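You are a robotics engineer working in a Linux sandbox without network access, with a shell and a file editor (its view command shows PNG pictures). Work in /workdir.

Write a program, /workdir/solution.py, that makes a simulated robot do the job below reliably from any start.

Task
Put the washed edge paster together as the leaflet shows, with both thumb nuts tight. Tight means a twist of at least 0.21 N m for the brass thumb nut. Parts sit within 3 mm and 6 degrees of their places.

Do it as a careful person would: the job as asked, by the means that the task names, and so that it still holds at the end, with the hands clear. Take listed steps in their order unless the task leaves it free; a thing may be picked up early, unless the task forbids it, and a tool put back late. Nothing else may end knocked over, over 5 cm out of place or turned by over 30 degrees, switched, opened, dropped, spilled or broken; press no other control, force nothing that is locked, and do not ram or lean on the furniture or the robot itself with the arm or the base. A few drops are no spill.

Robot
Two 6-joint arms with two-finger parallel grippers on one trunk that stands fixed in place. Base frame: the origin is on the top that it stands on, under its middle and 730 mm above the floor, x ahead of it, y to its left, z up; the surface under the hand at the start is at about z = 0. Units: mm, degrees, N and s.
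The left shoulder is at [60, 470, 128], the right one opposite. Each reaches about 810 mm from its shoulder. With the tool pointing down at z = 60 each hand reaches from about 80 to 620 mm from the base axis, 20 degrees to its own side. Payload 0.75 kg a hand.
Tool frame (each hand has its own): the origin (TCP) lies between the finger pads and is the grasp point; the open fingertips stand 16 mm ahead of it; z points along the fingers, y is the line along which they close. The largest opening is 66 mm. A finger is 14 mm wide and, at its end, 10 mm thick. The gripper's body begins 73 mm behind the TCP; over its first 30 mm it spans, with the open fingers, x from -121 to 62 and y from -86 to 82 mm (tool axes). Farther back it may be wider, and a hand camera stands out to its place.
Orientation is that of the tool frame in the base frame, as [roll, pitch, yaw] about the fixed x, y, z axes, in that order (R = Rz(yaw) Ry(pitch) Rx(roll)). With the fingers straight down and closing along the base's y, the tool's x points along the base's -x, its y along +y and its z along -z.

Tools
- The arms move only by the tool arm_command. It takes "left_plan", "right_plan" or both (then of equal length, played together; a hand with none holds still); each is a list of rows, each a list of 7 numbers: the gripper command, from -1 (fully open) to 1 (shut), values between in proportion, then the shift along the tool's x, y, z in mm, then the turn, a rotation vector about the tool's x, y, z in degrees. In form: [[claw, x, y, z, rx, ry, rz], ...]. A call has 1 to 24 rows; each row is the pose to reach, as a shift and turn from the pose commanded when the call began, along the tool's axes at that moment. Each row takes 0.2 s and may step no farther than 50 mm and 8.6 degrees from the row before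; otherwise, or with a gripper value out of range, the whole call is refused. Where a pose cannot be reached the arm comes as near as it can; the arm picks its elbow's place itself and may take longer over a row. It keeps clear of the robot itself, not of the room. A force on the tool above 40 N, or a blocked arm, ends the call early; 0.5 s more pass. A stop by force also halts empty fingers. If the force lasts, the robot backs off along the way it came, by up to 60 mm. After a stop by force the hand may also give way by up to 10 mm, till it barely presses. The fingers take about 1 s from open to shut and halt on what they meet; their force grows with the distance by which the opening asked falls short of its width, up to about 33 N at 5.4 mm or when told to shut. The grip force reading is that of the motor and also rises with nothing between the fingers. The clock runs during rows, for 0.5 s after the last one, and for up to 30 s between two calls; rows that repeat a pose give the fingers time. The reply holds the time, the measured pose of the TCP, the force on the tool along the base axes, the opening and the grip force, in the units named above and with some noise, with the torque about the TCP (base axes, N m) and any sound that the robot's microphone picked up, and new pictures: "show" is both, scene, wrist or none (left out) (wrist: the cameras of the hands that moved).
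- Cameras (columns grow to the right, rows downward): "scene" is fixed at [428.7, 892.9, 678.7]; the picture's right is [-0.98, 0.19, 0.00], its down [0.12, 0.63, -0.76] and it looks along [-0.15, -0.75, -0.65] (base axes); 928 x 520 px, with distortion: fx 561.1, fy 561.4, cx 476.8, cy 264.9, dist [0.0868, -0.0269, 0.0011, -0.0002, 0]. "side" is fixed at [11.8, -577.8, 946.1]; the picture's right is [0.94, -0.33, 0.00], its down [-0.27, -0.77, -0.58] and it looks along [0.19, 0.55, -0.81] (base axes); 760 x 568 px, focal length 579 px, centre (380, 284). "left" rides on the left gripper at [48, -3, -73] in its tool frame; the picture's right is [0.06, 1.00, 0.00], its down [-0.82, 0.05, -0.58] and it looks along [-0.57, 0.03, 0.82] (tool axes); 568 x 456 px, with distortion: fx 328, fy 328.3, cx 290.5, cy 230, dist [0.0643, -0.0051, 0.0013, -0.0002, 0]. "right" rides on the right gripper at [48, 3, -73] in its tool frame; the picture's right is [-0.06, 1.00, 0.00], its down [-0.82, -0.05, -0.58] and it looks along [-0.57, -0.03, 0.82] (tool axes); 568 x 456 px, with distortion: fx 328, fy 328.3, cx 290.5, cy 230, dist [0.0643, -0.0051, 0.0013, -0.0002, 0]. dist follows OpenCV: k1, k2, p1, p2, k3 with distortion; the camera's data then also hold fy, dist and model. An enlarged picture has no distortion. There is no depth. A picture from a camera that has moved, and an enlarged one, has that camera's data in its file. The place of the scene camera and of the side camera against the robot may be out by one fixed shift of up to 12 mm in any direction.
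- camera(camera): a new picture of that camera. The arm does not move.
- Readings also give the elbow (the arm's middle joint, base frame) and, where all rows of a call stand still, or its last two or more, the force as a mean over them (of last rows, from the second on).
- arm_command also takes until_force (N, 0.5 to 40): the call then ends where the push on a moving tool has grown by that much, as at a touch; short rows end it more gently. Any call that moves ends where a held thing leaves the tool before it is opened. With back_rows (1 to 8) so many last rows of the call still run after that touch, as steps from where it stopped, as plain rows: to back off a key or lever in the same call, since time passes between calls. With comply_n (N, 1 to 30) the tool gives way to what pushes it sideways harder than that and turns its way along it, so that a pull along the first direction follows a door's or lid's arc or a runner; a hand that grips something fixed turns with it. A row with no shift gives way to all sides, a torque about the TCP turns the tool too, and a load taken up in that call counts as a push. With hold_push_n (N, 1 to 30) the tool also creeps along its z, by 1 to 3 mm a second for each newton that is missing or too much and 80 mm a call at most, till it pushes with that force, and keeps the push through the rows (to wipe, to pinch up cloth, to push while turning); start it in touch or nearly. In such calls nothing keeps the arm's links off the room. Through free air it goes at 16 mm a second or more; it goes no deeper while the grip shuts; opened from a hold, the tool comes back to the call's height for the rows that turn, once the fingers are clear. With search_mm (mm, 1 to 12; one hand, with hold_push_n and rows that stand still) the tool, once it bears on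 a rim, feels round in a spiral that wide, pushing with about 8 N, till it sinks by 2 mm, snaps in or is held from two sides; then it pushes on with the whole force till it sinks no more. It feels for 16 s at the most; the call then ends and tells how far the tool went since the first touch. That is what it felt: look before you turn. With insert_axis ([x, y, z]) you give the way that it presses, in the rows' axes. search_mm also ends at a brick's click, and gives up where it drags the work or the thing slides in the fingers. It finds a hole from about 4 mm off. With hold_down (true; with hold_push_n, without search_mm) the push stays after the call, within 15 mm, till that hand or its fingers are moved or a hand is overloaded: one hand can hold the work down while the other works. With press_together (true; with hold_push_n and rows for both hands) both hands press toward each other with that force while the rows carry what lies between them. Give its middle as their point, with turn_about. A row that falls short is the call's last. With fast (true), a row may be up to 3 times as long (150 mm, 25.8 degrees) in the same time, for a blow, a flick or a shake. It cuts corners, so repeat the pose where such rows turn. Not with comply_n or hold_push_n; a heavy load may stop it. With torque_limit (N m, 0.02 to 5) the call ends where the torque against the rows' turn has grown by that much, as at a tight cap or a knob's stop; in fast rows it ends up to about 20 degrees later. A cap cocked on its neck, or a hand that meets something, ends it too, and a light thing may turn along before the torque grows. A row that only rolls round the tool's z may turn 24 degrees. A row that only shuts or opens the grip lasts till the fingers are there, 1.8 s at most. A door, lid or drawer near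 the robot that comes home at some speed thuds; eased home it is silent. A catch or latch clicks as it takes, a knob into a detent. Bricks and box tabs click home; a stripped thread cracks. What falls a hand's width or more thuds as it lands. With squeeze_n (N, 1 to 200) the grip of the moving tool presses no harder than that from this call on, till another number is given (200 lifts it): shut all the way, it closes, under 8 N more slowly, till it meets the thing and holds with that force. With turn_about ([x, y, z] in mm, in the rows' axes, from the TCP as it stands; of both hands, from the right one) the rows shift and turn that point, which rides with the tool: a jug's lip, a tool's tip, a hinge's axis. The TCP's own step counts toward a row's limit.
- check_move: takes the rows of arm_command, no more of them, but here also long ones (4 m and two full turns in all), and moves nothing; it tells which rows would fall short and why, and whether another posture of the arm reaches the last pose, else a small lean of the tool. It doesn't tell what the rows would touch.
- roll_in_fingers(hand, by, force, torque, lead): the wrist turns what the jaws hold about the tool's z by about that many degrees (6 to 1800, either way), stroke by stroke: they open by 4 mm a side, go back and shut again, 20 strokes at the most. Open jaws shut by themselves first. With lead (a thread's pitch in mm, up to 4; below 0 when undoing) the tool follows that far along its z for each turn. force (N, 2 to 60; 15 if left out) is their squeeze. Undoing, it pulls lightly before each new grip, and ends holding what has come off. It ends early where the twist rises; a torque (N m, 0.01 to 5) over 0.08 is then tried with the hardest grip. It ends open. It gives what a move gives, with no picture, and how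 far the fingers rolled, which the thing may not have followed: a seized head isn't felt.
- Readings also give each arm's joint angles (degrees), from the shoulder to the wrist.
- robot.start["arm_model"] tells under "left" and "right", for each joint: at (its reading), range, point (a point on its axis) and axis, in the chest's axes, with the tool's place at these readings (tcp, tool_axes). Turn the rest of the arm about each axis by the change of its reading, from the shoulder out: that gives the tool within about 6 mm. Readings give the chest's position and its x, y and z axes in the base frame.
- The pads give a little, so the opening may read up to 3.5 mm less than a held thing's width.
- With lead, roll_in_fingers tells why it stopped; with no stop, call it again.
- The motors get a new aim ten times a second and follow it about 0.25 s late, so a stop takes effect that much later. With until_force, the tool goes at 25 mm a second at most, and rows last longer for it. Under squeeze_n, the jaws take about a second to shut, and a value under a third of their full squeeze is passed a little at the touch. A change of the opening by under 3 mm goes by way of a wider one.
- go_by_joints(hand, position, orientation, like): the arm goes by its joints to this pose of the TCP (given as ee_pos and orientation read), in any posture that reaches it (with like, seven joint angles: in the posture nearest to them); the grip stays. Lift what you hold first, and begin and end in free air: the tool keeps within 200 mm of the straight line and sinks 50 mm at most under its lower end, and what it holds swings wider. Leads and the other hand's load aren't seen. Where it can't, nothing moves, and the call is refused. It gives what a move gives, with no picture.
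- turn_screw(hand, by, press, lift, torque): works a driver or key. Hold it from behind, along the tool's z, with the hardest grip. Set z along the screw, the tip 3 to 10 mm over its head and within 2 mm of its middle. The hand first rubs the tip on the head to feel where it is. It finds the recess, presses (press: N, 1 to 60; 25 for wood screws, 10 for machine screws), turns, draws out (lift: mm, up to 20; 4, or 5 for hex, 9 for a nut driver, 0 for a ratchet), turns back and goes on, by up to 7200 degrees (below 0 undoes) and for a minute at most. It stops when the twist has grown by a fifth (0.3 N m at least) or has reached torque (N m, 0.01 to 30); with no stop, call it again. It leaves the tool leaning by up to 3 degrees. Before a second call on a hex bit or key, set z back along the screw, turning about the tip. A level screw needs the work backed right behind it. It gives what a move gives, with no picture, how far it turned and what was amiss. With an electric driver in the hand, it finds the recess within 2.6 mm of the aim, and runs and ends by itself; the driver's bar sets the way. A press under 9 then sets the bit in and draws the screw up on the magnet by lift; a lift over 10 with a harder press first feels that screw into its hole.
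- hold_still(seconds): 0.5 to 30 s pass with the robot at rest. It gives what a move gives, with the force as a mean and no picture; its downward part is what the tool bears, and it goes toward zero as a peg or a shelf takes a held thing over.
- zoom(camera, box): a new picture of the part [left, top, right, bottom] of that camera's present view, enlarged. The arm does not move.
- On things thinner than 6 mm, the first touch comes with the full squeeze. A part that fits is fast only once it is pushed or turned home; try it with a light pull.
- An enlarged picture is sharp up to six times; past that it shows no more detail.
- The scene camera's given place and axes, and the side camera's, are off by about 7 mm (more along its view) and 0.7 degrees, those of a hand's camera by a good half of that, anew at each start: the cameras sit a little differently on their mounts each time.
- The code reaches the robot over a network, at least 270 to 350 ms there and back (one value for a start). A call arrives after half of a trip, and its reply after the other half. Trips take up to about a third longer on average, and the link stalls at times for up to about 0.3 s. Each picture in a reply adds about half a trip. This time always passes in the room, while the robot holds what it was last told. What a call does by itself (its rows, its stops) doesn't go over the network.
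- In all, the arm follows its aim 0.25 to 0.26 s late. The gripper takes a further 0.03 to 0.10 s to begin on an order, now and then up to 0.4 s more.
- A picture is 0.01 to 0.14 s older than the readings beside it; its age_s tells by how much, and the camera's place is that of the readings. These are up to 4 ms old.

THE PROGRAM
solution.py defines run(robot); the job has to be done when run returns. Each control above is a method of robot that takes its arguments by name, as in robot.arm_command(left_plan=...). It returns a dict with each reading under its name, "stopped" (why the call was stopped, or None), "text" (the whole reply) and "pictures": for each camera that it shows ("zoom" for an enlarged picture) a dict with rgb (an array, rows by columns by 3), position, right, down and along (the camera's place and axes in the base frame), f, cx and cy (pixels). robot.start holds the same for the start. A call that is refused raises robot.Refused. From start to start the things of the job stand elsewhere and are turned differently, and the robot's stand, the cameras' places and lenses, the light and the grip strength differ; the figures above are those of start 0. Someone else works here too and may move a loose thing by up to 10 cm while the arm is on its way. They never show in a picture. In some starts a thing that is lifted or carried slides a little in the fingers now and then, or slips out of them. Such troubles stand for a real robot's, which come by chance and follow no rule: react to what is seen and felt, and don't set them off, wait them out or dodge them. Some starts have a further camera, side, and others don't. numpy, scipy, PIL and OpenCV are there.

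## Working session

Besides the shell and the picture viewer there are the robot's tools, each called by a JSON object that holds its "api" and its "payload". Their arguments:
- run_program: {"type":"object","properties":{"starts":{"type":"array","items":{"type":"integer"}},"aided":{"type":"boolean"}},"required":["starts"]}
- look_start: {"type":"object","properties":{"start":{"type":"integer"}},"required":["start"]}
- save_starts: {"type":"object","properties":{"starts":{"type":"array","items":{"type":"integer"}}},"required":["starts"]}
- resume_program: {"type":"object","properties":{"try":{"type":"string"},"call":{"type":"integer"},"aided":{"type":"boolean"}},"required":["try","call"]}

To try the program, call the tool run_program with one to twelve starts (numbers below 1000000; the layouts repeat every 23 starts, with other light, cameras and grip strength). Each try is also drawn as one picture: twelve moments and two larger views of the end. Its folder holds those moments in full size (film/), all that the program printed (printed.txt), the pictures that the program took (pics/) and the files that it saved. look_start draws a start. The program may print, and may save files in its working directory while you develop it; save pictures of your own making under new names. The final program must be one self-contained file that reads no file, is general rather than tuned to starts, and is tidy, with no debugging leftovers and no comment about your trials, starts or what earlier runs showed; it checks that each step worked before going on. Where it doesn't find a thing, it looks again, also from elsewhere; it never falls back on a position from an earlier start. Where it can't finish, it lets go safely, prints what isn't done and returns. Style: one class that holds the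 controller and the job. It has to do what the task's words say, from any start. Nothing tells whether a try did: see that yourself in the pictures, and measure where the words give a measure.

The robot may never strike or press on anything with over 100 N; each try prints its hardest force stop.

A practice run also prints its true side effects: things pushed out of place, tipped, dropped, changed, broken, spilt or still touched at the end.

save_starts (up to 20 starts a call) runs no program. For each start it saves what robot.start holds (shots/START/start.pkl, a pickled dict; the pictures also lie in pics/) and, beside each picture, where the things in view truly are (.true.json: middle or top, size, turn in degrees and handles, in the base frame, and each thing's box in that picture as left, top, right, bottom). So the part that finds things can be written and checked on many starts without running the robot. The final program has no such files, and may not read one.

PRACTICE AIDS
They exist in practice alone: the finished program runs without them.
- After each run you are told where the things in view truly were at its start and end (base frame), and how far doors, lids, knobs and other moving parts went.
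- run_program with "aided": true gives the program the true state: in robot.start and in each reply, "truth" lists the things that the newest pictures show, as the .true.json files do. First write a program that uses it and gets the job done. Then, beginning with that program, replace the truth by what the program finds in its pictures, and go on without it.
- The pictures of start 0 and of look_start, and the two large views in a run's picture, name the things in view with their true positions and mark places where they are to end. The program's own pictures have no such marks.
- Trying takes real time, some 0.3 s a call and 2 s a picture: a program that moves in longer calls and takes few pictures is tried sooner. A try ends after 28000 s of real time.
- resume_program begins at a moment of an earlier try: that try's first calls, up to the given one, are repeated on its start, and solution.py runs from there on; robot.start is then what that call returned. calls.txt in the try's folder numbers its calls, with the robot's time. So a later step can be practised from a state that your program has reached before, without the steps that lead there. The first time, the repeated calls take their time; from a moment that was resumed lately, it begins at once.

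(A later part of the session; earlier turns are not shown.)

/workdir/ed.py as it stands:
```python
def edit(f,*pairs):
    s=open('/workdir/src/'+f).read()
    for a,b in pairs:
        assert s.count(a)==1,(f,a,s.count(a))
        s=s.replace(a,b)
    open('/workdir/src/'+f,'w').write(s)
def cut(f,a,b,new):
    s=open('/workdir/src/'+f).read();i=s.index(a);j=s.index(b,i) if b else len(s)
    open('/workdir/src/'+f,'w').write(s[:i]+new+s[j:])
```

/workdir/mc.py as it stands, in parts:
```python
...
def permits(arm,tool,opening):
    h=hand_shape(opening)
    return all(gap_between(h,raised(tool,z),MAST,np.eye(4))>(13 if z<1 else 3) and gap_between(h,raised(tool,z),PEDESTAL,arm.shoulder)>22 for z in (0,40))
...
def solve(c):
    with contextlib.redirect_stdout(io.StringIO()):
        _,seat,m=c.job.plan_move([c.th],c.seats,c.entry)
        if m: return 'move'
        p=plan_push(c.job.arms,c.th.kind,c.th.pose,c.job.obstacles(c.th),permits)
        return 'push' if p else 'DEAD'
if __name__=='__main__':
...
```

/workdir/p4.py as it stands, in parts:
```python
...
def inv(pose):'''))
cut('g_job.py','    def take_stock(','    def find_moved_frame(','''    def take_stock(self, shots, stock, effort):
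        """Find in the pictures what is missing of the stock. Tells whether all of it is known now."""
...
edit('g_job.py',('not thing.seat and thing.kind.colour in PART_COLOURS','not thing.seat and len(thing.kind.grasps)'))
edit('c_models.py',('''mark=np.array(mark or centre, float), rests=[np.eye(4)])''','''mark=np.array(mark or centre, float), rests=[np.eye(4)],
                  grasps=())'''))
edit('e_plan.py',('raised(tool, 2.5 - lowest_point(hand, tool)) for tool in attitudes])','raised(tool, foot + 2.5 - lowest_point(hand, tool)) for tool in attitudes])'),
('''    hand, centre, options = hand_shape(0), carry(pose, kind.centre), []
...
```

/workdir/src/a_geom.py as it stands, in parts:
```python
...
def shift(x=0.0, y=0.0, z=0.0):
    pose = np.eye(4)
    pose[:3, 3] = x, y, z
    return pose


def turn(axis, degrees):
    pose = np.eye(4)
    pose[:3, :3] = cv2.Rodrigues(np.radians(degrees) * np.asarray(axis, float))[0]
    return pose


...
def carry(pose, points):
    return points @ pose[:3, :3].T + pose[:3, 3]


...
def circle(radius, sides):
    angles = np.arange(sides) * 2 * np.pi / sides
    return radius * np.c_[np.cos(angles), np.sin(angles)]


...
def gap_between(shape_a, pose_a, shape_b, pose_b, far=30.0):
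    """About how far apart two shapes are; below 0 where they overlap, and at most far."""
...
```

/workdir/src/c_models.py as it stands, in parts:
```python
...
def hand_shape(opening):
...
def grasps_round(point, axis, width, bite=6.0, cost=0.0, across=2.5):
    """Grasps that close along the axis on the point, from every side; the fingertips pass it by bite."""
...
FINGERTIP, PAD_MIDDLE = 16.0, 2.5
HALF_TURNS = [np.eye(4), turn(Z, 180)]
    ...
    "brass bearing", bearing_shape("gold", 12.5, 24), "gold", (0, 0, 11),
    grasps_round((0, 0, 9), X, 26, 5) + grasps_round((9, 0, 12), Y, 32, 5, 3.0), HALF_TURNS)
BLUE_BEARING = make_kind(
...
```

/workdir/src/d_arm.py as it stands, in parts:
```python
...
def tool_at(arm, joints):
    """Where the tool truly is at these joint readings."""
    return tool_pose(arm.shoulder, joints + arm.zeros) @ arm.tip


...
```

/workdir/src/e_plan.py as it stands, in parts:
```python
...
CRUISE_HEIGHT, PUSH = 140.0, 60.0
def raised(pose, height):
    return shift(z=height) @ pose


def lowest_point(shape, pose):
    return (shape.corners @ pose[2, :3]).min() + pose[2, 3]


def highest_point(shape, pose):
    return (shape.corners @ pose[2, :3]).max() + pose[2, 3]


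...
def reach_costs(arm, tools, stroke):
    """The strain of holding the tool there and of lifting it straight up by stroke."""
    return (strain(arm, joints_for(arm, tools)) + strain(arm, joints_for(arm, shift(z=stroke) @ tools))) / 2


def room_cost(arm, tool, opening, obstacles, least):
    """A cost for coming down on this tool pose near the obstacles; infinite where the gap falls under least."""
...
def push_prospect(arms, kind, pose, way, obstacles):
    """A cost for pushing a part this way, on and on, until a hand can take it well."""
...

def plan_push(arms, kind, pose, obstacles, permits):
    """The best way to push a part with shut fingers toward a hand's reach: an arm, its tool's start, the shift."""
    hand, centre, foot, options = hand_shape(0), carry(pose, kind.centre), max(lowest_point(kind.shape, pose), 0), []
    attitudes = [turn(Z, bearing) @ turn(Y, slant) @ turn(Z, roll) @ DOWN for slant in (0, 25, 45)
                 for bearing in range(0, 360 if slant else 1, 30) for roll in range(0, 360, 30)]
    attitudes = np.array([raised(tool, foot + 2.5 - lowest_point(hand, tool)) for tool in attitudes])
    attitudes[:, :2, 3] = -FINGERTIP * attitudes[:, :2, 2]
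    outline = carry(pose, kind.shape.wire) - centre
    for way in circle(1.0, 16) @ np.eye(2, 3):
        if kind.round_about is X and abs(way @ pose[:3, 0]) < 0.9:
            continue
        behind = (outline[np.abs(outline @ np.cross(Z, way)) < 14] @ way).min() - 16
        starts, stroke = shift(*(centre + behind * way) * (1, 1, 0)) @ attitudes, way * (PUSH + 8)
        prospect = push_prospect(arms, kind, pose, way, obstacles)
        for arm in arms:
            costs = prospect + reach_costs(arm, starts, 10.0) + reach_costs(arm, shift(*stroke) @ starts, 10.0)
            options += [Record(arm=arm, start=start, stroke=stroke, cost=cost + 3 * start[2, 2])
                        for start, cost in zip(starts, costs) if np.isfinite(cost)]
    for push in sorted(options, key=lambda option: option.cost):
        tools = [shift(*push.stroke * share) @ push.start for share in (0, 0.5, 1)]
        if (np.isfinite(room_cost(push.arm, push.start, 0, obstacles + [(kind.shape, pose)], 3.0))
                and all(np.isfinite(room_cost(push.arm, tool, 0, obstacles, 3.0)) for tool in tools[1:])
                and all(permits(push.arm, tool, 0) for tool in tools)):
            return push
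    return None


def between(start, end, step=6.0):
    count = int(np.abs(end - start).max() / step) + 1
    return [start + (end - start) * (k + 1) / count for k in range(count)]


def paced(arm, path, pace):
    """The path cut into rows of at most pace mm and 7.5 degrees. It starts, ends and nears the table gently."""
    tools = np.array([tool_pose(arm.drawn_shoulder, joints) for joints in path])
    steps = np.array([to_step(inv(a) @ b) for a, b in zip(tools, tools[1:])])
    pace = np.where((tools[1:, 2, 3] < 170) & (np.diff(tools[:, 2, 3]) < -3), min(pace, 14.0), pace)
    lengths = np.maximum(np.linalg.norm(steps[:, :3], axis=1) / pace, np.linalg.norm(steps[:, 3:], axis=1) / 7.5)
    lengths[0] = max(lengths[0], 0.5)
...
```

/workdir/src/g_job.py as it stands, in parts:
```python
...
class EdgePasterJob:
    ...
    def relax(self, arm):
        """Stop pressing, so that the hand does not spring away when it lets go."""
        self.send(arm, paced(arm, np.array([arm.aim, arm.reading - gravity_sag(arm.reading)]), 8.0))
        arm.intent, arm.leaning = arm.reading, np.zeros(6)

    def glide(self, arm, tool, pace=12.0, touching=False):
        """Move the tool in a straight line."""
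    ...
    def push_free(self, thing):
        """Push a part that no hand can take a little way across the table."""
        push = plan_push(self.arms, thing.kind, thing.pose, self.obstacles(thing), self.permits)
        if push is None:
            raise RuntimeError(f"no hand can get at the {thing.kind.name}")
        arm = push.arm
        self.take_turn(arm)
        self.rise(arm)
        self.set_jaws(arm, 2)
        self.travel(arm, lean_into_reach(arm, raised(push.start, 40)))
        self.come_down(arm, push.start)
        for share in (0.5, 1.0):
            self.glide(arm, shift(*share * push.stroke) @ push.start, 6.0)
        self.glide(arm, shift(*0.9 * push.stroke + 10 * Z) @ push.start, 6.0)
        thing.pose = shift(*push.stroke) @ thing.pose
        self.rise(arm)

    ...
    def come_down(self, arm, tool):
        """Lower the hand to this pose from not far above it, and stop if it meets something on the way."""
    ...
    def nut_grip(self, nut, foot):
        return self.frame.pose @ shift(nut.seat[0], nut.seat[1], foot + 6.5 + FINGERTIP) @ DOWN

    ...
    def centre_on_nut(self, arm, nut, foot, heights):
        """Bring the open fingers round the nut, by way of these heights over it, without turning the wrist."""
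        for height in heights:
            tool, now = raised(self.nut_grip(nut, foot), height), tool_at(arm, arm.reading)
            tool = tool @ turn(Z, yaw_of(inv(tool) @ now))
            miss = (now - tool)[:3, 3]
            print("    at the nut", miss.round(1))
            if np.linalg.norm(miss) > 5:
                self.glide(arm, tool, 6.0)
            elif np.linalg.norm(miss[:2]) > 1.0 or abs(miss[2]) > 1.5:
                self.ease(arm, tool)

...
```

```bash
cd /workdir && cat src/d_arm.py; cat harness.py; cat build.py; cat ed.py; cat lg.sh
```

```text
# ---------------------------------------------------------------- the arms

LINKS = (((0, 0, 0), Z), ((0, 0, 0), Y), ((59.55, 0, 300), Y), ((0, 0, 300), Z), ((0, 0, 0), Y), ((0, 0, 0), Z))
HAND_LENGTH = 199.7
JOINT_SIGNS = {"left": (-1, 1, 1, -1, 1, -1), "right": (1, 1, 1, 1, 1, 1)}
LOWEST = np.array([-150.0, -80.0, 30.0, -110.0, 15.0, -168.0])
HIGHEST = np.array([150.0, 68.5, 168.0, 110.0, 122.0, 168.0])
JOINT_PLAY = np.array([0.05, 0.1, 0.12, 0.05, 0.05, 0.05])
# How far each hidden error may be: the joints' zeros, the shoulder's pose, the hand's pose on the wrist.
ERROR_SIZES = np.array([2.0, 1.0, 1.3, 3.0, 1.6, 2.6, 4, 4, 2, 0.3, 0.3, 0.1, 1.5, 1.5, 1.5, 0.3, 0.3, 0.3])
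FRAME_DOUBT = np.diag([15.0, 15.0, 0, 0, 0, 3.0])[:, [0, 1, 5]]


def link_poses(shoulder, joints):
    poses = [shoulder]
    for (offset, axis), angle in zip(LINKS, joints):
        link = turn(axis, angle)
        link[:3, 3] = offset
        poses.append(poses[-1] @ link)
    return poses[1:]


def tool_pose(shoulder, joints):
    return link_poses(shoulder, joints)[-1] @ shift(z=HAND_LENGTH)


def solve_joints(shoulder, tools):
    """The joint angles, elbow up, for any stack of tool poses. Out of reach, the elbow comes out straight."""
    local = inv(shoulder) @ tools
    x, y, z = np.moveaxis(local[..., :3, 3] - HAND_LENGTH * local[..., :3, 2], -1, 0)
    upper, fore, crook = np.hypot(59.55, 300), 300.0, np.arctan2(59.55, 300)
    bend = np.arccos(np.clip((x * x + y * y + z * z - upper ** 2 - fore ** 2) / (2 * upper * fore), -1, 1))
    waist = np.arctan2(y, x)
    lift = np.arctan2(np.hypot(x, y), z) - np.arctan2(fore * np.sin(bend), upper + fore * np.cos(bend))
    cos, sin = np.cos([waist, lift + bend])[..., None], np.sin([waist, lift + bend])[..., None]
    outward = cos[0] * local[..., 0, :3] + sin[0] * local[..., 1, :3]
    row_x = cos[1] * outward - sin[1] * local[..., 2, :3]
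    row_y = cos[0] * local[..., 1, :3] - sin[0] * local[..., 0, :3]
    row_z = sin[1] * outward + cos[1] * local[..., 2, :3]
    return np.degrees(np.stack([waist, lift - crook, bend + crook, np.arctan2(row_y[..., 2], row_x[..., 2]),
                                np.arccos(np.clip(row_z[..., 2], -1, 1)),
                                np.arctan2(row_z[..., 1], -row_z[..., 0])], axis=-1))


def tool_effects(shoulder, joints, point):
    """How a point of the tool shifts (mm) and the tool turns for a degree of each joint (6 x 6, base axes)."""
    poses = link_poses(shoulder, joints)
    axes = np.array([pose[:3, :3] @ axis for pose, (_, axis) in zip(poses, LINKS)])
    arms = carry(poses[-1], point + HAND_LENGTH * Z) - np.array([pose[:3, 3] for pose in poses])
    return np.c_[np.radians(np.cross(axes, arms)), axes].T


def read_joints(reply, hand, shoulder):
    """The joint readings, which come in tenths of a degree, sharpened by the reading of the tool's place."""
    joints = np.delete(reply[hand + "_joint angles"], 2) * JOINT_SIGNS[hand]
    effects = tool_effects(shoulder, joints, np.zeros(3))[:3]
    miss = reply[hand + "_ee_pos"] - tool_pose(shoulder, joints)[:3, 3]
    return joints + effects.T @ np.linalg.solve(effects @ effects.T + 8 * np.eye(3), miss)


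def gravity_sag(joints):
    """By how many degrees the soft joints hang below their aim."""
    upper, fore = np.sin(np.radians([joints[1] + 11, joints[1] + joints[2]]))
    return np.array([0, 0.9 * upper + 0.63 * fore, 0.47 * fore, 0, 0, 0])


def friction_lag(joints):
    """By about how many degrees friction holds the joints back."""
    return 0.48 * np.abs(gravity_sag(joints)) + (0.09, 0.23, 0.21, 0.14, 0.16, 0.15)


def make_arm(hand, start):
    """An arm as its readings have it (drawn_...) and as it truly stands (shoulder, zeros, tip, mount)."""
    chest = shift(*start["chest position"]).round()
    shoulder = chest @ shift(*start["arm_model"][hand]["point"][1])
    joints = read_joints(start, hand, shoulder)
    mount = inv(tool_pose(shoulder, joints)) @ camera_pose(start["pictures"][hand])
    arm = Record(hand=hand, drawn_shoulder=shoulder, drawn_mount=mount, mount=mount,
                 lens=make_view(start["pictures"][hand]),
                 reading=joints, intent=joints, aim=joints - gravity_sag(joints), leaning=np.zeros(6), adrift=True,
                 claw=-1.0, opening=start[hand + "_opening"], load=None)
    return with_errors(arm, np.zeros(len(ERROR_SIZES)))


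def with_errors(arm, errors):
    sizes = errors * ERROR_SIZES
    arm.errors, arm.zeros = errors, sizes[:6]
    arm.shoulder, arm.tip = arm.drawn_shoulder @ from_step(sizes[6:12]), from_step(sizes[12:])
    return arm


def tool_at(arm, joints):
    """Where the tool truly is at these joint readings."""
    return tool_pose(arm.shoulder, joints + arm.zeros) @ arm.tip


def joints_for(arm, tools):
    return solve_joints(arm.shoulder, tools @ inv(arm.tip)) - arm.zeros


def strain(arm, joints):
    """A cost that grows near the joints' limits and is infinite beyond them."""
    room = np.minimum(joints - LOWEST, HIGHEST - joints)
    room[..., 2] = np.minimum(room[..., 2], joints[..., 2] + arm.zeros[2] - LOWEST[2])
    cost = np.exp(-np.maximum(room, 0) / (5, 2, 8, 25, 6, 5)) @ (1, 1, 3, 1, 1, 1)
    return np.where(room.min(axis=-1) < 0, np.inf, cost)


def lean_into_reach(arm, tool, most=40.0):
    """Joints that bring the TCP there with the hand tipped toward the shoulder as little as may be, or None."""
    joints = joints_for(arm, tool)
    if np.isfinite(strain(arm, joints)):
        return joints
    x, y = unit(tool[:2, 3] - arm.shoulder[:2, 3])
    leans = Rotation.from_rotvec(np.radians(np.arange(0.1, most, 0.1))[:, None] * (y, -x, 0)).as_matrix()
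    tools = np.repeat(tool[None], len(leans), axis=0)
    tools[:, :3, :3] = leans @ tool[:3, :3]
    joints = joints_for(arm, tools)
    within = np.flatnonzero(np.isfinite(strain(arm, joints)))
    return joints[within[0]] if len(within) else None


def fine_step(arm, tool, point):
    """Joints that bring a point of the tool to where this pose has it.

    The three heavy joints cannot make a small step well, least of all backward: the others make up for them."""
    goal = lean_into_reach(arm, tool)
    if goal is None:
        return None
    change, effects = goal - arm.reading, tool_effects(arm.shoulder, arm.reading + arm.zeros, point)
    levers, weighted = np.linalg.norm(effects[:3], axis=0), effects * np.c_[[5, 5, 1.3, 2.5, 2.5, 2.5]]
    wanted, free = weighted @ change, np.ones(6, bool)
    for _ in range(3):
        free[:3] &= (np.abs(change) * levers > np.where(change * arm.leaning < 0, 2.0, 0.6))[:3]
        change = np.zeros(6)
        change[free] = np.linalg.lstsq(weighted[:, free], wanted, rcond=1e-2)[0]
    return arm.reading + change


def frame_in_camera(arm, errors, joints, frame):
    trial = with_errors(Record(**vars(arm)), errors)
    return inv(tool_at(trial, joints) @ trial.mount) @ frame


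def error_effects(arms, arm, joints, frame):
    """The step of the frame, as this arm's camera sees it, for each hidden error of the arms and of its own place."""
    back = inv(frame_in_camera(arm, arm.errors, joints, frame))
    own = np.array([to_step(back @ frame_in_camera(arm, arm.errors + nudge, joints, frame)) / 0.01
                    for nudge in 0.01 * np.eye(len(arm.errors))]).T
    return np.hstack([own * (other is arm) for other in arms] + [FRAME_DOUBT])


def fit_errors(arms, sightings, frame):
    """Find the hidden errors that explain all sightings of the frame. Gives its pose, and their covariance."""
    floor = np.diag([0.4, 0.4, 0.5, 0.12, 0.12, 0.12]) ** 2
    for _ in range(3):
        pull = -np.concatenate([arm.errors for arm in arms] + [np.zeros(3)])
        stiffness = np.eye(len(pull))
        for arm, joints, seen, covariance in sightings:
            effects = error_effects(arms, arm, joints, frame)
            miss = to_step(inv(frame_in_camera(arm, arm.errors, joints, frame)) @ seen)
            weight = np.linalg.inv(covariance + floor)
            stiffness, pull = stiffness + effects.T @ weight @ effects, pull + effects.T @ weight @ miss
        step = np.linalg.solve(stiffness, pull)
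        for arm, change in zip(arms, np.split(step[:-3], len(arms))):
            with_errors(arm, arm.errors + change)
        frame = frame @ from_step(FRAME_DOUBT @ step[-3:])
    return frame, np.linalg.inv(stiffness)
exec(open('/workdir/t13.py').read().split("if __name__")[0])
import traceback,io,contextlib,builtins
KINDS={k.name:k for k in NAMES.values()}
def said(r): return ' '.join(l for l in r['text'].split('\n') if not l.startswith(('stops so far','t:','left_','right_','chest','left joints','right joints')))
class Wrap:
    def __init__(s,robot,n=0): s.r=robot;s.start=robot.start;s.Refused=robot.Refused;s.n=n;s.t=0;s.last=None;s.log=open('replies.txt','w');s.truth={}
    def __getattr__(s,name):
        def call(**k):
            if s.n>CAP[0]: raise KeyError('cap')
            r=getattr(s.r,name)(**k);s.n+=1;s.last=r
            h='left' if ('left_plan' in k or k.get('hand')=='left') else 'right'
            if 't' in r:
                s.t=r['t'];s.log.write(f"{s.n} {name} t={r['t']} {h} pos={r[h+'_ee_pos']} F={r[h+'_wrist_force']} op={r[h+'_opening']} gf={r[h+'_grasp_force']} stop={r['stopped']} "+said(r)+'\n');s.log.flush()
                if said(r).strip(): print('   SAID',s.n,said(r))
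            if r.get('truth'): s.log.write(f"{s.n} truth "+json.dumps([{k:v for k,v in t.items() if k not in('box','size')} for t in r['truth']])+'\n')
            return r
        return call
_fit=fit_shape;_count=[0]
def fit_shape(views,shape,guess,spread,*a,**k):
    f=_fit(views,shape,guess,spread,*a,**k)
    if not QUIET[0] and len(views)==1:
        v,cam,scr=views[0];_count[0]+=1;print(f'[{_count[0]}]',end='')
        if not hasattr(v,'file'):
            v.file=f'img{_count[0]:03d}.jpg';cv2.imwrite('f/'+v.file,np.ascontiguousarray(v.rgb[:,:,::-1]),[1,97])
        pickle.dump((dict(file=v.file,focal=v.focal,centre=v.centre,dist=v.dist,size=v.size,white=v.white),cam,[(name_of(s),p,m) for s,p,m in scr],name_of(shape),guess,spread,f.pose),open(f'f/fit{_count[0]:03d}.pkl','wb'))
    return f
QUIET=[False];CAP=[1050]
FIXED={'tips':OPEN_TIPS,'mast':MAST,'pedestal':PEDESTAL,**{n:k.shape for n,k in KINDS.items()}}
def name_of(shape):
    for n,s in FIXED.items():
        if s is shape:return n
    return round(2*shape.solids[1].corners[0,1])
def shape_named(n): return FIXED[n] if n in FIXED else finger_shape(n)
class Saver(pickle.Pickler):
    def persistent_id(s,o):
        if isinstance(o,Record):
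            for n,k in KINDS.items():
                if k is o:return n
        for n,k in FIXED.items():
            if k is o:return 'shape '+n
class Loader(pickle.Unpickler):
    def persistent_load(s,n): return FIXED[n[6:]] if n.startswith('shape ') else KINDS[n]
def save_state(job,tag):
    for a in job.arms: a.lens=Record(**{k:v for k,v in vars(a.lens).items() if k in('focal','centre','dist','size')})
    Saver(open(f'f/state{job.robot.n}.pkl','wb')).dump(({k:v for k,v in vars(job).items() if k not in('robot','troubles')},job.robot.n))
    print(f'== call {job.robot.n} t={job.robot.t} {tag}',flush=True)
def load_state(robot,f):
    d,n=Loader(open(f,'rb')).load();job=EdgePasterJob.__new__(EdgePasterJob);vars(job).update(d)
    if robot: job.robot=Wrap(robot,n);job.troubles=(RuntimeError,robot.Refused)
    return job
def load_fit(f):
    d,cam,scr,name,guess,spread,pose=pickle.load(open(f,'rb'));rgb=cv2.imread(os.path.dirname(f)+'/'+d['file'])[:,:,::-1].copy()
    v=make_view(dict(rgb=rgb,right=X,down=Y,along=Z,position=np.zeros(3),f=d['focal'][0],fy=d['focal'][1],cx=d['centre'][0]+.5,cy=d['centre'][1]+.5,dist=d['dist']),d['white'])
    return Record(view=v,cam=cam,screens=[(shape_named(n),p,m) for n,p,m in scr],shape=shape_named(name),name=name,guess=guess,spread=spread,pose=pose)
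def show(d,pose,scale=2,crop=True):
    b=inv(d.cam);return overlay(d.view,[(d.shape,b@pose,[(s,b@p,m) for s,p,m in d.screens])],scale,crop)
def refit(d,**k): return _fit([(d.view,d.cam,d.screens)],d.shape,d.guess,d.spread,**k)
def side_by_side(ims,f='v/a.jpg',h=None):
    h=h or max(i.shape[0] for i in ims);cv2.imwrite(f,np.hstack([cv2.resize(i,None,fx=h/i.shape[0],fy=h/i.shape[0])[:h] for i in ims]),[1,90])
_follow=EdgePasterJob.follow;JLOG=[]
def _logged(self,arm,path,*a,**k):
    before=(arm.reading.copy(),arm.aim.copy(),arm.leaning.copy());_follow(self,arm,path,*a,**k)
    JLOG.append((arm.hand,*before,arm.intent.copy(),arm.reading.copy(),arm.aim.copy(),arm.leaning.copy(),None if not arm.load else arm.load.kind.name))
EdgePasterJob.follow=_logged
_advance=EdgePasterJob.advance
def _adv(self,kind,*a):
    save_state(self,kind.name);return _advance(self,kind,*a)
EdgePasterJob.advance=_adv
def drive(robot,state=None,body=None):
    os.makedirs('f',exist_ok=True);t0=time.time();c0=time.process_time()
    open('f/src.py','w').write(''.join(open(f).read() for f in sorted(glob.glob('/workdir/src/*.py'))))
    with open('log.txt','w',buffering=1) as log,contextlib.redirect_stdout(log):
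        try:
            if state:
                job=load_state(robot,state);job.survey=lambda:True
                _s=save_state
                globals()['save_state']=lambda job,tag:(vars(job).pop('survey',None),_s(job,tag))
            else: job=EdgePasterJob(Wrap(robot))
            body(job) if body else job.run()
        except Exception: traceback.print_exc(file=log)
    pickle.dump(JLOG,open('f/jlog.pkl','wb'))
    lines=open('log.txt').read().split('\n')
    print('\n'.join([l[:150] for l in lines if l.startswith(('Trouble','The '))][:8]+[l for l in lines[-4:] if l and not l.startswith(('Trouble','The ',' ','[','=='))]),f'\nreal {time.time()-t0:.0f} cpu {time.process_time()-c0:.0f} calls {job.robot.n}')
def load_shots(run,job,first=0,last=9999,opening=66):
    out=[];d=glob.glob(f'/workdir/runs/{run}*')[0]
    calls=[int(l.split()[0]) for l in open(d+'/calls.txt') if l.split()[-1]=='camera']
    files=sorted([f for f in glob.glob(d+'/pics/*.png') if not os.path.basename(f).startswith('000')],key=lambda f:int(os.path.basename(f).split('_')[0]))
    for n,f in zip(calls[-len(files):],files):
        h=os.path.basename(f)[:-4].split('_')[1]
        if first<=n<=last:
            arm=job.arms[h=='right'];view=make_view(load_pic(f))
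            out.append(place_shot(Record(view=view,arm=arm,joints=solve_joints(arm.drawn_shoulder,view.pose@inv(arm.drawn_mount)),opening=opening,n=n)))
    return out
def sheet(shots,items,cols=4,width=1900,f='v/a.jpg'):
    fs=[]
    for s in shots:
        b=inv(s.camera);cv2.imwrite(f'/workdir/v/{s.n}.png',overlay(s.view,[(sh,b@p,[]) for sh,p in items],1.0,False));fs.append(f'v/{s.n}.png')
    os.system(f'cd /workdir; python3 mont.py {f} {cols} {width} '+' '.join(fs))
import ast,glob,sys
src=''.join(open(f).read() for f in sorted(glob.glob('/workdir/src/*.py')))
lines=src.split('\n');drop=set()
KEEP=('print(f"Trouble','print("Not done','print("The ','print(f"The ','print(refusal')
for node in ast.walk(ast.parse(src)):
    if isinstance(node,ast.Expr) and isinstance(node.value,ast.Call) and getattr(node.value.func,'id','')=='print':
        if not lines[node.lineno-1].strip().startswith(KEEP): drop|=set(range(node.lineno-1,node.end_lineno))
for node in ast.walk(ast.parse(src)):
    if isinstance(node,ast.If) and not node.orelse and all(b.lineno-1 in drop for b in node.body): drop|=set(range(node.lineno-1,node.end_lineno))
out='\n'.join(l for i,l in enumerate(lines) if i not in drop)
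compile(out,'solution.py','exec')
open(sys.argv[1] if len(sys.argv)>1 else '/workdir/solution.py','w').write(out)
print(len(out.split('\n')),'lines;',len(drop),'dropped; long:',sum(len(l)>120 for l in out.split('\n')))
def edit(f,*pairs):
    s=open('/workdir/src/'+f).read()
    for a,b in pairs:
        assert s.count(a)==1,(f,a,s.count(a))
        s=s.replace(a,b)
    open('/workdir/src/'+f,'w').write(s)
def cut(f,a,b,new):
    s=open('/workdir/src/'+f).read();i=s.index(a);j=s.index(b,i) if b else len(s)
    open('/workdir/src/'+f,'w').write(s[:i]+new+s[j:])
#!/bin/bash
# lg.sh run pattern before after
sed 's/\[[0-9]*\]//g' runs/$1/log.txt | grep -n -m${5:-1} -B$3 -A$4 "$2" | cut -c1-170
```

```bash
cd /workdir && export OMP_NUM_THREADS=1 OPENBLAS_NUM_THREADS=1 && mkdir -p old/c8 && cp src/*.py old/c8/ && nproc && python3 - <<'E'
from ed import *
cut('e_plan.py','def plan_push(','def between(','''def plan_push(arms, kind, pose, obstacles, permits):
    """The best way to slide a part toward a hand's reach with shut fingers, from behind it or pressing on its top.

    Gives an arm, where its tool starts, the stroke, and by how many mm it presses down."""
    hand, centre, foot, options = hand_shape(0), carry(pose, kind.centre), max(lowest_point(kind.shape, pose), 0), []
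    attitudes = [turn(Z, bearing) @ turn(Y, slant) @ turn(Z, roll) @ DOWN for slant in (0, 25, 45)
                 for bearing in range(0, 360 if slant else 1, 30) for roll in range(0, 360, 30)]
    attitudes = np.array([raised(tool, -lowest_point(hand, tool)) for tool in attitudes])
    attitudes[:, :2, 3] = -FINGERTIP * attitudes[:, :2, 2]
    outline, top = carry(pose, kind.shape.wire) - centre, highest_point(kind.shape, pose)
    for way in circle(1.0, 16) @ np.eye(2, 3):
        if kind.round_about is X and abs(way @ pose[:3, 0]) < 0.9:
            continue
        span, stroke = outline[np.abs(outline @ np.cross(Z, way)) < 14] @ way, way * (PUSH + 8)
        prospect = push_prospect(arms, kind, pose, way, obstacles)
        for along, height, press, cost in ((span.min() - 16, foot + 2.5, 0, 0), (0, top, 4.5, 4),
                                           (span.max() - 7, top, 4.5, 6)):
            starts = shift(*(centre + along * way)[:2], height) @ attitudes
            for arm in arms:
                costs = reach_costs(arm, starts, 10.0) + reach_costs(arm, shift(*stroke) @ starts, 10.0)
                costs += prospect + cost + (3 + 2 * press) * (1 + starts[:, 2, 2])
                options += [Record(arm=arm, start=starts[k], stroke=stroke, press=press, cost=costs[k])
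                            for k in np.flatnonzero(np.isfinite(costs))]
    for push in sorted(options, key=lambda option: option.cost):
        if push.press:
            for _ in range(5):
                push.start = raised(push.start, -gap_between(hand, push.start, kind.shape, pose))
        elif not np.isfinite(room_cost(push.arm, push.start, 0, [(kind.shape, pose)], 3.0)):
            continue
        tools = [shift(*push.stroke * share) @ push.start for share in (0, 0.5, 1)]
        if (lowest_point(hand, push.start) > push.press + 2
                and all(np.isfinite(room_cost(push.arm, tool, 0, obstacles, 3.0)) for tool in tools)
                and all(permits(push.arm, tool, 0) for tool in tools)):
            return push
    return None


''')
edit('g_job.py',('''        self.come_down(arm, push.start)
        for share in (0.5, 1.0):
            self.glide(arm, shift(*share * push.stroke) @ push.start, 6.0)
''','''        self.come_down(arm, raised(push.start, push.press / 2))
        for share in (0.0, 0.5, 1.0):
            self.glide(arm, shift(*share * push.stroke - push.press * Z) @ push.start, 5.0, push.press > 0)
        self.relax(arm)
'''),
('''        for height in heights:
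            tool, now = raised(self.nut_grip(nut, foot), height), tool_at(arm, arm.reading)
''','''        for height in heights:
            tool, now = raised(self.nut_grip(nut, foot), height), tool_at(arm, arm.reading)
'''))
edit('c_models.py',('''    grasps_round((0, 0, 9), X, 26, 5) + grasps_round((9, 0, 12), Y, 32, 5, 3.0), HALF_TURNS)''',
'''    grasps_round((0, 0, 9), X, 26, 5) + grasps_round((0, 10, 14), X, 26, 5, 4.0)
    + grasps_round((9, 0, 12), Y, 32, 5, 3.0), HALF_TURNS)'''))
E
sed -i "s/return 'push' if p else 'DEAD'/return ('drag' if p.press else 'push') if p else 'DEAD'/" mc.py
for s in "[14,48,78,104]" "[122,238,270,290]" "[159,173,247,257]" "[261,319,471,475]"; do timeout 560 python3 mc.py "$s" & done; wait
```

```text
1
261 drag blue_bearing rest 3 hit wiper lay 11 [209. 325.] 16s
319 drag brass_bearing rest 1 hit None lay 20 [168. 524.] 33s
159 drag thumb_nut rest 1 hit None lay 20 [  95. -334.] 63s
471 drag blue_bearing rest 0 hit ped lay 6 [159. 383.] 23s
475 drag trough rest 0 hit brass bearing lay 9 [121. 315.] 8s
122 drag thumb_nut rest 1 hit None lay 19 [ 153. -365.] 83s
173 drag trough rest 1 hit mast lay 19 [43. 72.] 20s
238 drag blue_bearing rest 0 hit wiper lay 14 [102. -19.] 19s
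270 drag blue_bearing rest 1 hit wiper lay 13 [339. 153.] 12s
14 DEAD thumb_nut rest 0 hit ped lay 3 [ 153. -556.] 133s
290 drag blue_bearing rest 1 hit None lay 6 [113. 358.] 24s
247 drag thumb_nut rest 0 hit frame lay 7 [339. -84.] 58s
48 drag blue_bearing rest 0 hit frame lay 2 [262.  -4.] 8s
78 drag blue_bearing rest 0 hit None lay 16 [176. 396.] 9s
257 drag thumb_nut rest 0 hit frame lay 17 [314. -70.] 39s
104 DEAD thumb_nut rest 0 hit ped lay 16 [ 135. -373.] 70s
```

```bash
cd /workdir && grep -n "at the nut\|Trouble\|wrist .* foot\|twists" runs/041_start97/log.txt | cut -c1-140 | sed -n 1,75p
```

```text
306:    at the nut [ 0.2 -0.  17.8]
307:    at the nut [-0.7  0.7  8.1]
308:    at the nut [-1.2 -0.2  5.2]
309:    at the nut [-1.   0.2 -0. ]
310:    at the nut [-1.   0.2 -0. ]
311:    wrist 160 twist 0.02 foot 112.4
312:    at the nut [-1.6  0.4  0. ]
313:    at the nut [0.3 0.1 0.1]
314:    wrist 160 twist 0.03 foot 111.0
315:    at the nut [-0.7  1.5  0.6]
316:    at the nut [-0.3  1.4  0.6]
317:    wrist 160 twist 0.05 foot 109.7
318:    at the nut [-1.3  1.5  1.5]
319:    at the nut [0.6 0.8 0.6]
320:    wrist 160 twist 0.02 foot 108.4
321:    at the nut [-0.8  1.3  1.3]
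322:    at the nut [-1.5  0.5 -1. ]
323:    wrist 32 twist 0.07 foot 107.0
324:    wrist 160 twist 0.02 foot 107.0
325:    at the nut [-1.3  1.   1.8]
326:    at the nut [-0.9  1.2  0.5]
327:    wrist 31 twist 0.03 foot 105.7
328:    wrist 160 twist -0.02 foot 105.7
329:    at the nut [-0.6  1.4  0.4]
330:    at the nut [-0.4  0.4  0.4]
331:    wrist 32 twist 0.02 foot 105.0
333:    wrist 102 twist -0.19 foot 105.0
334:    twists [0.13 0.23 0.21 0.19 0.14 0.1  0.1  0.16 0.27 0.33 0.43]
379:    at the nut [ 1.7  0.5 20.6]
380:    at the nut [1.2 0.5 7.9]
381:    at the nut [1.1 0.8 3.8]
382:    at the nut [1.2 0.8 1.1]
383:    at the nut [1.1 0.7 1.1]
384:    wrist 160 twist 0.02 foot 112.0
385:    at the nut [0.6 0.2 3. ]
386:    at the nut [ 1.   0.6 -0.2]
387:    wrist 159 twist 0.04 foot 110.7
388:    at the nut [-0.6  0.7  2.6]
389:    at the nut [-0.  -0.   0.4]
390:    wrist 160 twist 0.04 foot 109.3
391:    at the nut [-0.1  1.6 -0.7]
392:    at the nut [ 0.9  1.6 -0.5]
393:    wrist 160 twist -0.01 foot 108.0
394:    at the nut [-0.1  1.   2.4]
395:    at the nut [-0.5  0.2 -0.8]
396:    wrist 32 twist 0.02 foot 106.7
397:    wrist 160 twist 0.08 foot 106.7
398:    at the nut [0.2 0.5 0.9]
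399:    at the nut [0.2 0.5 0.9]
400:    wrist 32 twist 0.07 foot 105.4
401:    wrist 160 twist 0.08 foot 105.4
402:    at the nut [0.4 0.3 1.1]
403:    at the nut [0.4 0.3 1.1]
404:    wrist 32 twist 0.01 foot 105.0
406:    wrist 158 twist 0.03 foot 105.0
407:    twists [0.23 0.28]
408:    at the nut [ 0.1 -0.1  5.3]
409:    at the nut [ 1.2 -0.1  6.8]
411:    wrist -136 twist 0.03 foot 105.0
413:Trouble: the left hand was held up: stopped in row 1 (left hand): the held thing left the tool; the commanded pose is now the measured o
416:    at the nut [-0.3  0.5 18.6]
417:    at the nut [-0.  -0.1  8. ]
418:    at the nut [-0.  -0.2  4.6]
419:    at the nut [-0.3  0.   1.5]
420:    at the nut [-0.3  0.1  1.7]
422:    wrist 31 twist 0.01 foot 112.6
423:    twists [-0.02 -0.05  0.02 -0.01 -0.01 -0.01]
424:    at the nut [ 0.1 -0.4 11.8]
425:    at the nut [-0.2 -1.2  9.5]
428:Trouble: the thumb nut is not tight yet.
431:    at the nut [-0.1  0.2 25.3]
432:    at the nut [-0.1  0.   7. ]
433:    at the nut [-0.7 -0.3  4.4]
434:    at the nut [ 0.3 -0.5  5.1]
435:    at the nut [-0.6 -0.2 -1.5]
```

```bash
cd /workdir && sed -n 404,445p runs/041_start97/log.txt | cut -c1-260; grep -v truth runs/041_start97/replies.txt | awk '$1>=700 && $1<=790' | cut -c1-200 | grep -n "stop=st" 
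```

```text
    wrist 32 twist 0.01 foot 105.0
   SAID 581 stopped in row 17 (left hand): the torque grew by the amount asked; the commanded pose is now the measured one
    wrist 158 twist 0.03 foot 105.0
    twists [0.23 0.28]
    at the nut [ 0.1 -0.1  5.3]
    at the nut [ 1.2 -0.1  6.8]
   SAID 590 stopped in row 6 (left hand): the torque grew by the amount asked; the commanded pose is now the measured one
    wrist -136 twist 0.03 foot 105.0
   SAID 594 stopped in row 1 (left hand): the held thing left the tool; the commanded pose is now the measured one
Trouble: the left hand was held up: stopped in row 1 (left hand): the held thing left the tool; the commanded pose is now the measured one.
== call 596 t=1061.7 thumb nut
[209][210]  frame: 0.80 of 400 [ 0.2  0.   0.5 -0.   0.  -0.1]
    at the nut [-0.3  0.5 18.6]
    at the nut [-0.  -0.1  8. ]
    at the nut [-0.  -0.2  4.6]
    at the nut [-0.3  0.   1.5]
    at the nut [-0.3  0.1  1.7]
   SAID 609 stopped in row 11 (left hand): the held thing left the tool; the commanded pose is now the measured one
    wrist 31 twist 0.01 foot 112.6
    twists [-0.02 -0.05  0.02 -0.01 -0.01 -0.01]
    at the nut [ 0.1 -0.4 11.8]
    at the nut [-0.2 -1.2  9.5]
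[211][212]  frame: 0.81 of 400 [-0.2 -0.3  0.4 -0.  -0.  -0. ]
[213][214]  seated thumb nut: 0.78 of 318 [-0.1  0.2 -6.7 -0.2  0.3  0. ]
Trouble: the thumb nut is not tight yet.
== call 625 t=1105.6 thumb nut
[215][216]  frame: 0.79 of 400 [ 0.1 -0.1  0.6 -0.1  0.  -0. ]
    at the nut [-0.1  0.2 25.3]
    at the nut [-0.1  0.   7. ]
    at the nut [-0.7 -0.3  4.4]
    at the nut [ 0.3 -0.5  5.1]
    at the nut [-0.6 -0.2 -1.5]
   SAID 637 stopped in row 3 (left hand): the torque grew by the amount asked; the commanded pose is now the measured one
    wrist -158 twist -0.09 foot 105.4
    twists [0.07 0.05 0.08 0.04 0.15 0.24 0.23 0.28 0.31 0.33]
[217][218]  frame: 0.88 of 383 [-0.1  0.   0.6 -0.   0.   0. ]
[219][220]  seated thumb nut: 0.74 of 318 [-0.2  0.4 -0.8 -0.1  0.1 -0.1]
== call 654 t=1141.7 thumb nut
== call 654 t=1141.7 feed table
feed table: left hand, cost 1.6, to the frame
[221][222]  feed table: 0.98 of 400 [-0.   0.2 -0.1  0.1 -0.2 -0.7]
  at the part [-0.3 -0.2 -1.8 -0.1  0.1 -0. ]
```

```bash
cd /workdir && grep -v truth runs/041_start97/replies.txt | awk '$1>=578 && $1<=620' | cut -c1-130; python3 - <<'E'
import pickle,numpy as np
np.set_printoptions(precision=1,suppress=True,linewidth=200)
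J=pickle.load(open('/workdir/runs/041_start97/f/jlog.pkl','rb'))
for j in J:
    if j[0]=='left' and j[1][2]<36 and j[-1] is None: print(j[1],j[2],'->',j[4],j[5],j[6])
E
```

```text
578 arm_command t=1028.6 left pos=[347.1, 14.4, 128.2] F=[3.6, -5.3, 2.0] op=41.9 gf=0.2 stop=None 
579 arm_command t=1029.8 left pos=[346.4, 13.7, 128.2] F=[-0.3, -0.8, 0.3] op=26.5 gf=27.8 stop=None 
580 arm_command t=1035.4 left pos=[346.1, 15.5, 127.6] F=[3.2, -3.8, 2.2] op=26.5 gf=28.2 stop=None 
581 arm_command t=1040.0 left pos=[346.5, 14.0, 127.2] F=[3.3, -4.4, 3.7] op=26.5 gf=27.8 stop=stopped in row 17 (left hand): the 
582 arm_command t=1041.0 left pos=[346.5, 14.0, 127.2] F=[3.0, -6.1, 4.8] op=26.5 gf=28.0 stop=None 
583 arm_command t=1042.2 left pos=[346.5, 13.9, 127.2] F=[2.0, -4.9, 4.0] op=26.5 gf=28.2 stop=None 
584 arm_command t=1043.4 left pos=[346.6, 13.9, 127.2] F=[7.7, -13.4, -5.8] op=26.5 gf=27.8 stop=None 
585 arm_command t=1045.5 left pos=[347.0, 13.8, 126.4] F=[4.6, -8.5, 3.5] op=42.2 gf=0.0 stop=None 
586 arm_command t=1049.1 left pos=[346.9, 13.8, 132.3] F=[1.1, -1.0, -3.0] op=42.2 gf=0.0 stop=None 
587 arm_command t=1050.3 left pos=[348.0, 13.9, 133.8] F=[-4.4, 6.7, -4.5] op=42.2 gf=0.1 stop=None 
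588 arm_command t=1051.3 left pos=[347.3, 13.6, 133.9] F=[-6.5, 9.7, -2.3] op=42.2 gf=0.1 stop=None 
589 arm_command t=1052.8 left pos=[346.3, 12.7, 136.5] F=[-1.3, -0.1, 2.0] op=27.0 gf=27.8 stop=None 
590 arm_command t=1054.6 left pos=[344.2, 7.8, 136.0] F=[6.2, -11.4, 3.2] op=26.3 gf=28.1 stop=stopped in row 6 (left hand): the t
591 arm_command t=1055.6 left pos=[344.0, 7.8, 136.0] F=[1.2, -3.0, -1.3] op=26.3 gf=27.8 stop=None 
592 arm_command t=1056.7 left pos=[343.9, 7.6, 136.2] F=[2.2, -3.2, -1.5] op=26.4 gf=27.9 stop=None 
593 arm_command t=1057.7 left pos=[341.0, 2.8, 136.6] F=[0.6, -4.5, 1.5] op=23.3 gf=27.2 stop=None 
594 arm_command t=1058.7 left pos=[344.9, 9.1, 137.8] F=[6.8, -9.9, 8.7] op=0.0 gf=16.8 stop=stopped in row 1 (left hand): the hel
595 arm_command t=1060.3 left pos=[346.8, 9.1, 138.2] F=[1.7, -0.9, 0.3] op=10.0 gf=0.0 stop=None 
596 arm_command t=1061.7 left pos=[346.6, 7.8, 165.5] F=[-7.1, 11.5, -3.2] op=10.0 gf=0.1 stop=None 
597 arm_command t=1064.5 left pos=[346.4, 8.1, 165.9] F=[-5.4, 9.1, -3.8] op=65.8 gf=0.0 stop=None 
598 go_by_joints t=1065.5 left pos=[346.1, 8.3, 167.4] F=[-6.5, 8.7, -5.3] op=65.8 gf=0.1 stop=None 
599 arm_command t=1067.8 left pos=[346.0, 14.1, 164.9] F=[-8.7, 12.5, -5.2] op=65.8 gf=0.1 stop=None 
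601 arm_command t=1069.9 left pos=[346.6, 14.1, 165.2] F=[-8.1, 12.8, -4.9] op=41.8 gf=0.0 stop=None 
602 arm_command t=1072.2 left pos=[346.9, 13.5, 147.6] F=[10.9, -16.5, 2.9] op=41.8 gf=0.0 stop=None 
603 arm_command t=1073.4 left pos=[346.9, 13.5, 140.2] F=[10.6, -16.4, 3.0] op=41.8 gf=0.0 stop=None 
604 arm_command t=1074.4 left pos=[346.7, 13.5, 136.0] F=[9.5, -15.8, 2.2] op=41.8 gf=0.1 stop=None 
605 arm_command t=1075.4 left pos=[346.6, 13.7, 136.1] F=[10.4, -15.5, 3.2] op=41.8 gf=0.2 stop=None 
606 arm_command t=1076.4 left pos=[346.6, 13.8, 136.3] F=[5.2, -7.4, -0.1] op=41.8 gf=0.1 stop=None 
607 arm_command t=1077.5 left pos=[346.7, 13.7, 136.6] F=[5.1, -7.4, -0.4] op=41.8 gf=0.0 stop=None 
608 arm_command t=1078.9 left pos=[346.2, 13.8, 136.4] F=[-0.7, 0.6, -0.5] op=26.6 gf=28.1 stop=None 
609 arm_command t=1082.9 left pos=[345.6, 14.4, 137.8] F=[5.7, -7.7, 4.4] op=0.0 gf=20.7 stop=stopped in row 11 (left hand): the h
610 arm_command t=1084.0 left pos=[346.0, 14.7, 137.9] F=[2.0, -2.8, 0.9] op=0.0 gf=20.4 stop=None 
611 arm_command t=1085.0 left pos=[345.0, 15.4, 138.3] F=[-3.0, 4.3, -1.5] op=0.0 gf=20.7 stop=None 
612 arm_command t=1086.1 left pos=[344.9, 15.3, 138.4] F=[-0.7, 3.4, -1.2] op=0.0 gf=19.9 stop=None 
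613 arm_command t=1087.1 left pos=[345.1, 14.9, 138.4] F=[0.4, -1.1, 0.0] op=0.0 gf=19.9 stop=None 
614 arm_command t=1088.1 left pos=[345.3, 14.6, 138.4] F=[-1.7, 2.6, 0.2] op=0.0 gf=20.5 stop=None 
615 arm_command t=1089.2 left pos=[345.9, 14.5, 138.3] F=[3.6, -6.0, 3.5] op=0.0 gf=20.4 stop=None 
616 arm_command t=1090.5 left pos=[345.8, 14.6, 140.4] F=[1.8, -3.5, -2.7] op=0.0 gf=20.6 stop=None 
617 arm_command t=1092.6 left pos=[346.4, 14.6, 139.3] F=[0.9, -1.6, -0.8] op=42.1 gf=0.0 stop=None 
618 arm_command t=1095.3 left pos=[347.0, 13.3, 145.5] F=[7.0, -9.2, 0.8] op=42.1 gf=0.1 stop=None 
619 arm_command t=1096.8 left pos=[346.7, 12.5, 143.2] F=[2.7, -4.7, 3.2] op=42.1 gf=0.1 stop=None 
620 arm_command t=1098.2 left pos=[344.9, 14.6, 140.0] F=[-5.8, 10.0, -2.5] op=42.1 gf=0.0 stop=None 
[ -62.1   46.6   30.7   -4.5   91.  -151.9] [ -62.1   44.2   30.6   -4.7   90.9 -151.6] -> [ -57.4   23.3   89.5    0.9   68.3 -113.1] [ -57.5   23.2   89.3    1.    68.4 -113.1] [ -57.4   23.    89.5    1.    68.2 -113.3]
[ -57.9   43.2   35.1    0.6  102.6 -159.7] [ -58.1   42.4   34.8    0.7  102.6 -160.1] -> [ -58.1   42.    41.3    0.8   97.9 -159.9] [ -58.    41.7   41.7    0.7   97.5 -159.8] [ -58.2   39.8   41.3    0.9   97.7 -160.2]
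[ -58.    43.3   35.3    0.4  102.7 -160.1] [ -57.9   42.7   34.9    0.4  102.6 -160.2] -> [ -58.1   42.2   41.     0.8   98.1 -160.2] [ -58.1   42.3   40.5    0.8   98.5 -160.2] [ -58.2   39.9   40.9    0.9   98.  -160.3]
[ -58.1   43.3   35.3    0.6  102.7 -159.8] [ -58.1   42.6   35.     0.6  102.5 -159.9] -> [ -58.1   41.8   43.     0.8   96.5 -159.8] [ -58.2   41.8   43.     0.9   96.4 -159.9] [ -58.2   39.6   43.     0.9   96.3 -159.9]
[-72.5  49.8  32.8  10.2  95.8 108.5] [-72.5  49.4  31.9  10.1  95.9 108.7] -> [-72.6  46.9  30.7  10.4  97.2 108.7] [-72.6  46.3  32.   10.6  96.6 108.6] [-72.7  44.7  30.7  10.6  97.  108.6]
[-72.6  46.3  32.   10.7  96.8 108.6] [-72.7  44.7  30.7  10.6  97.  108.6] -> [  0. -20. 100.   0.  90.  -0.] [ -0.2 -20.2  99.6   0.1  90.1  -0.1] [  0.1 -21.1  99.5  -0.1  90.   -0.1]
```

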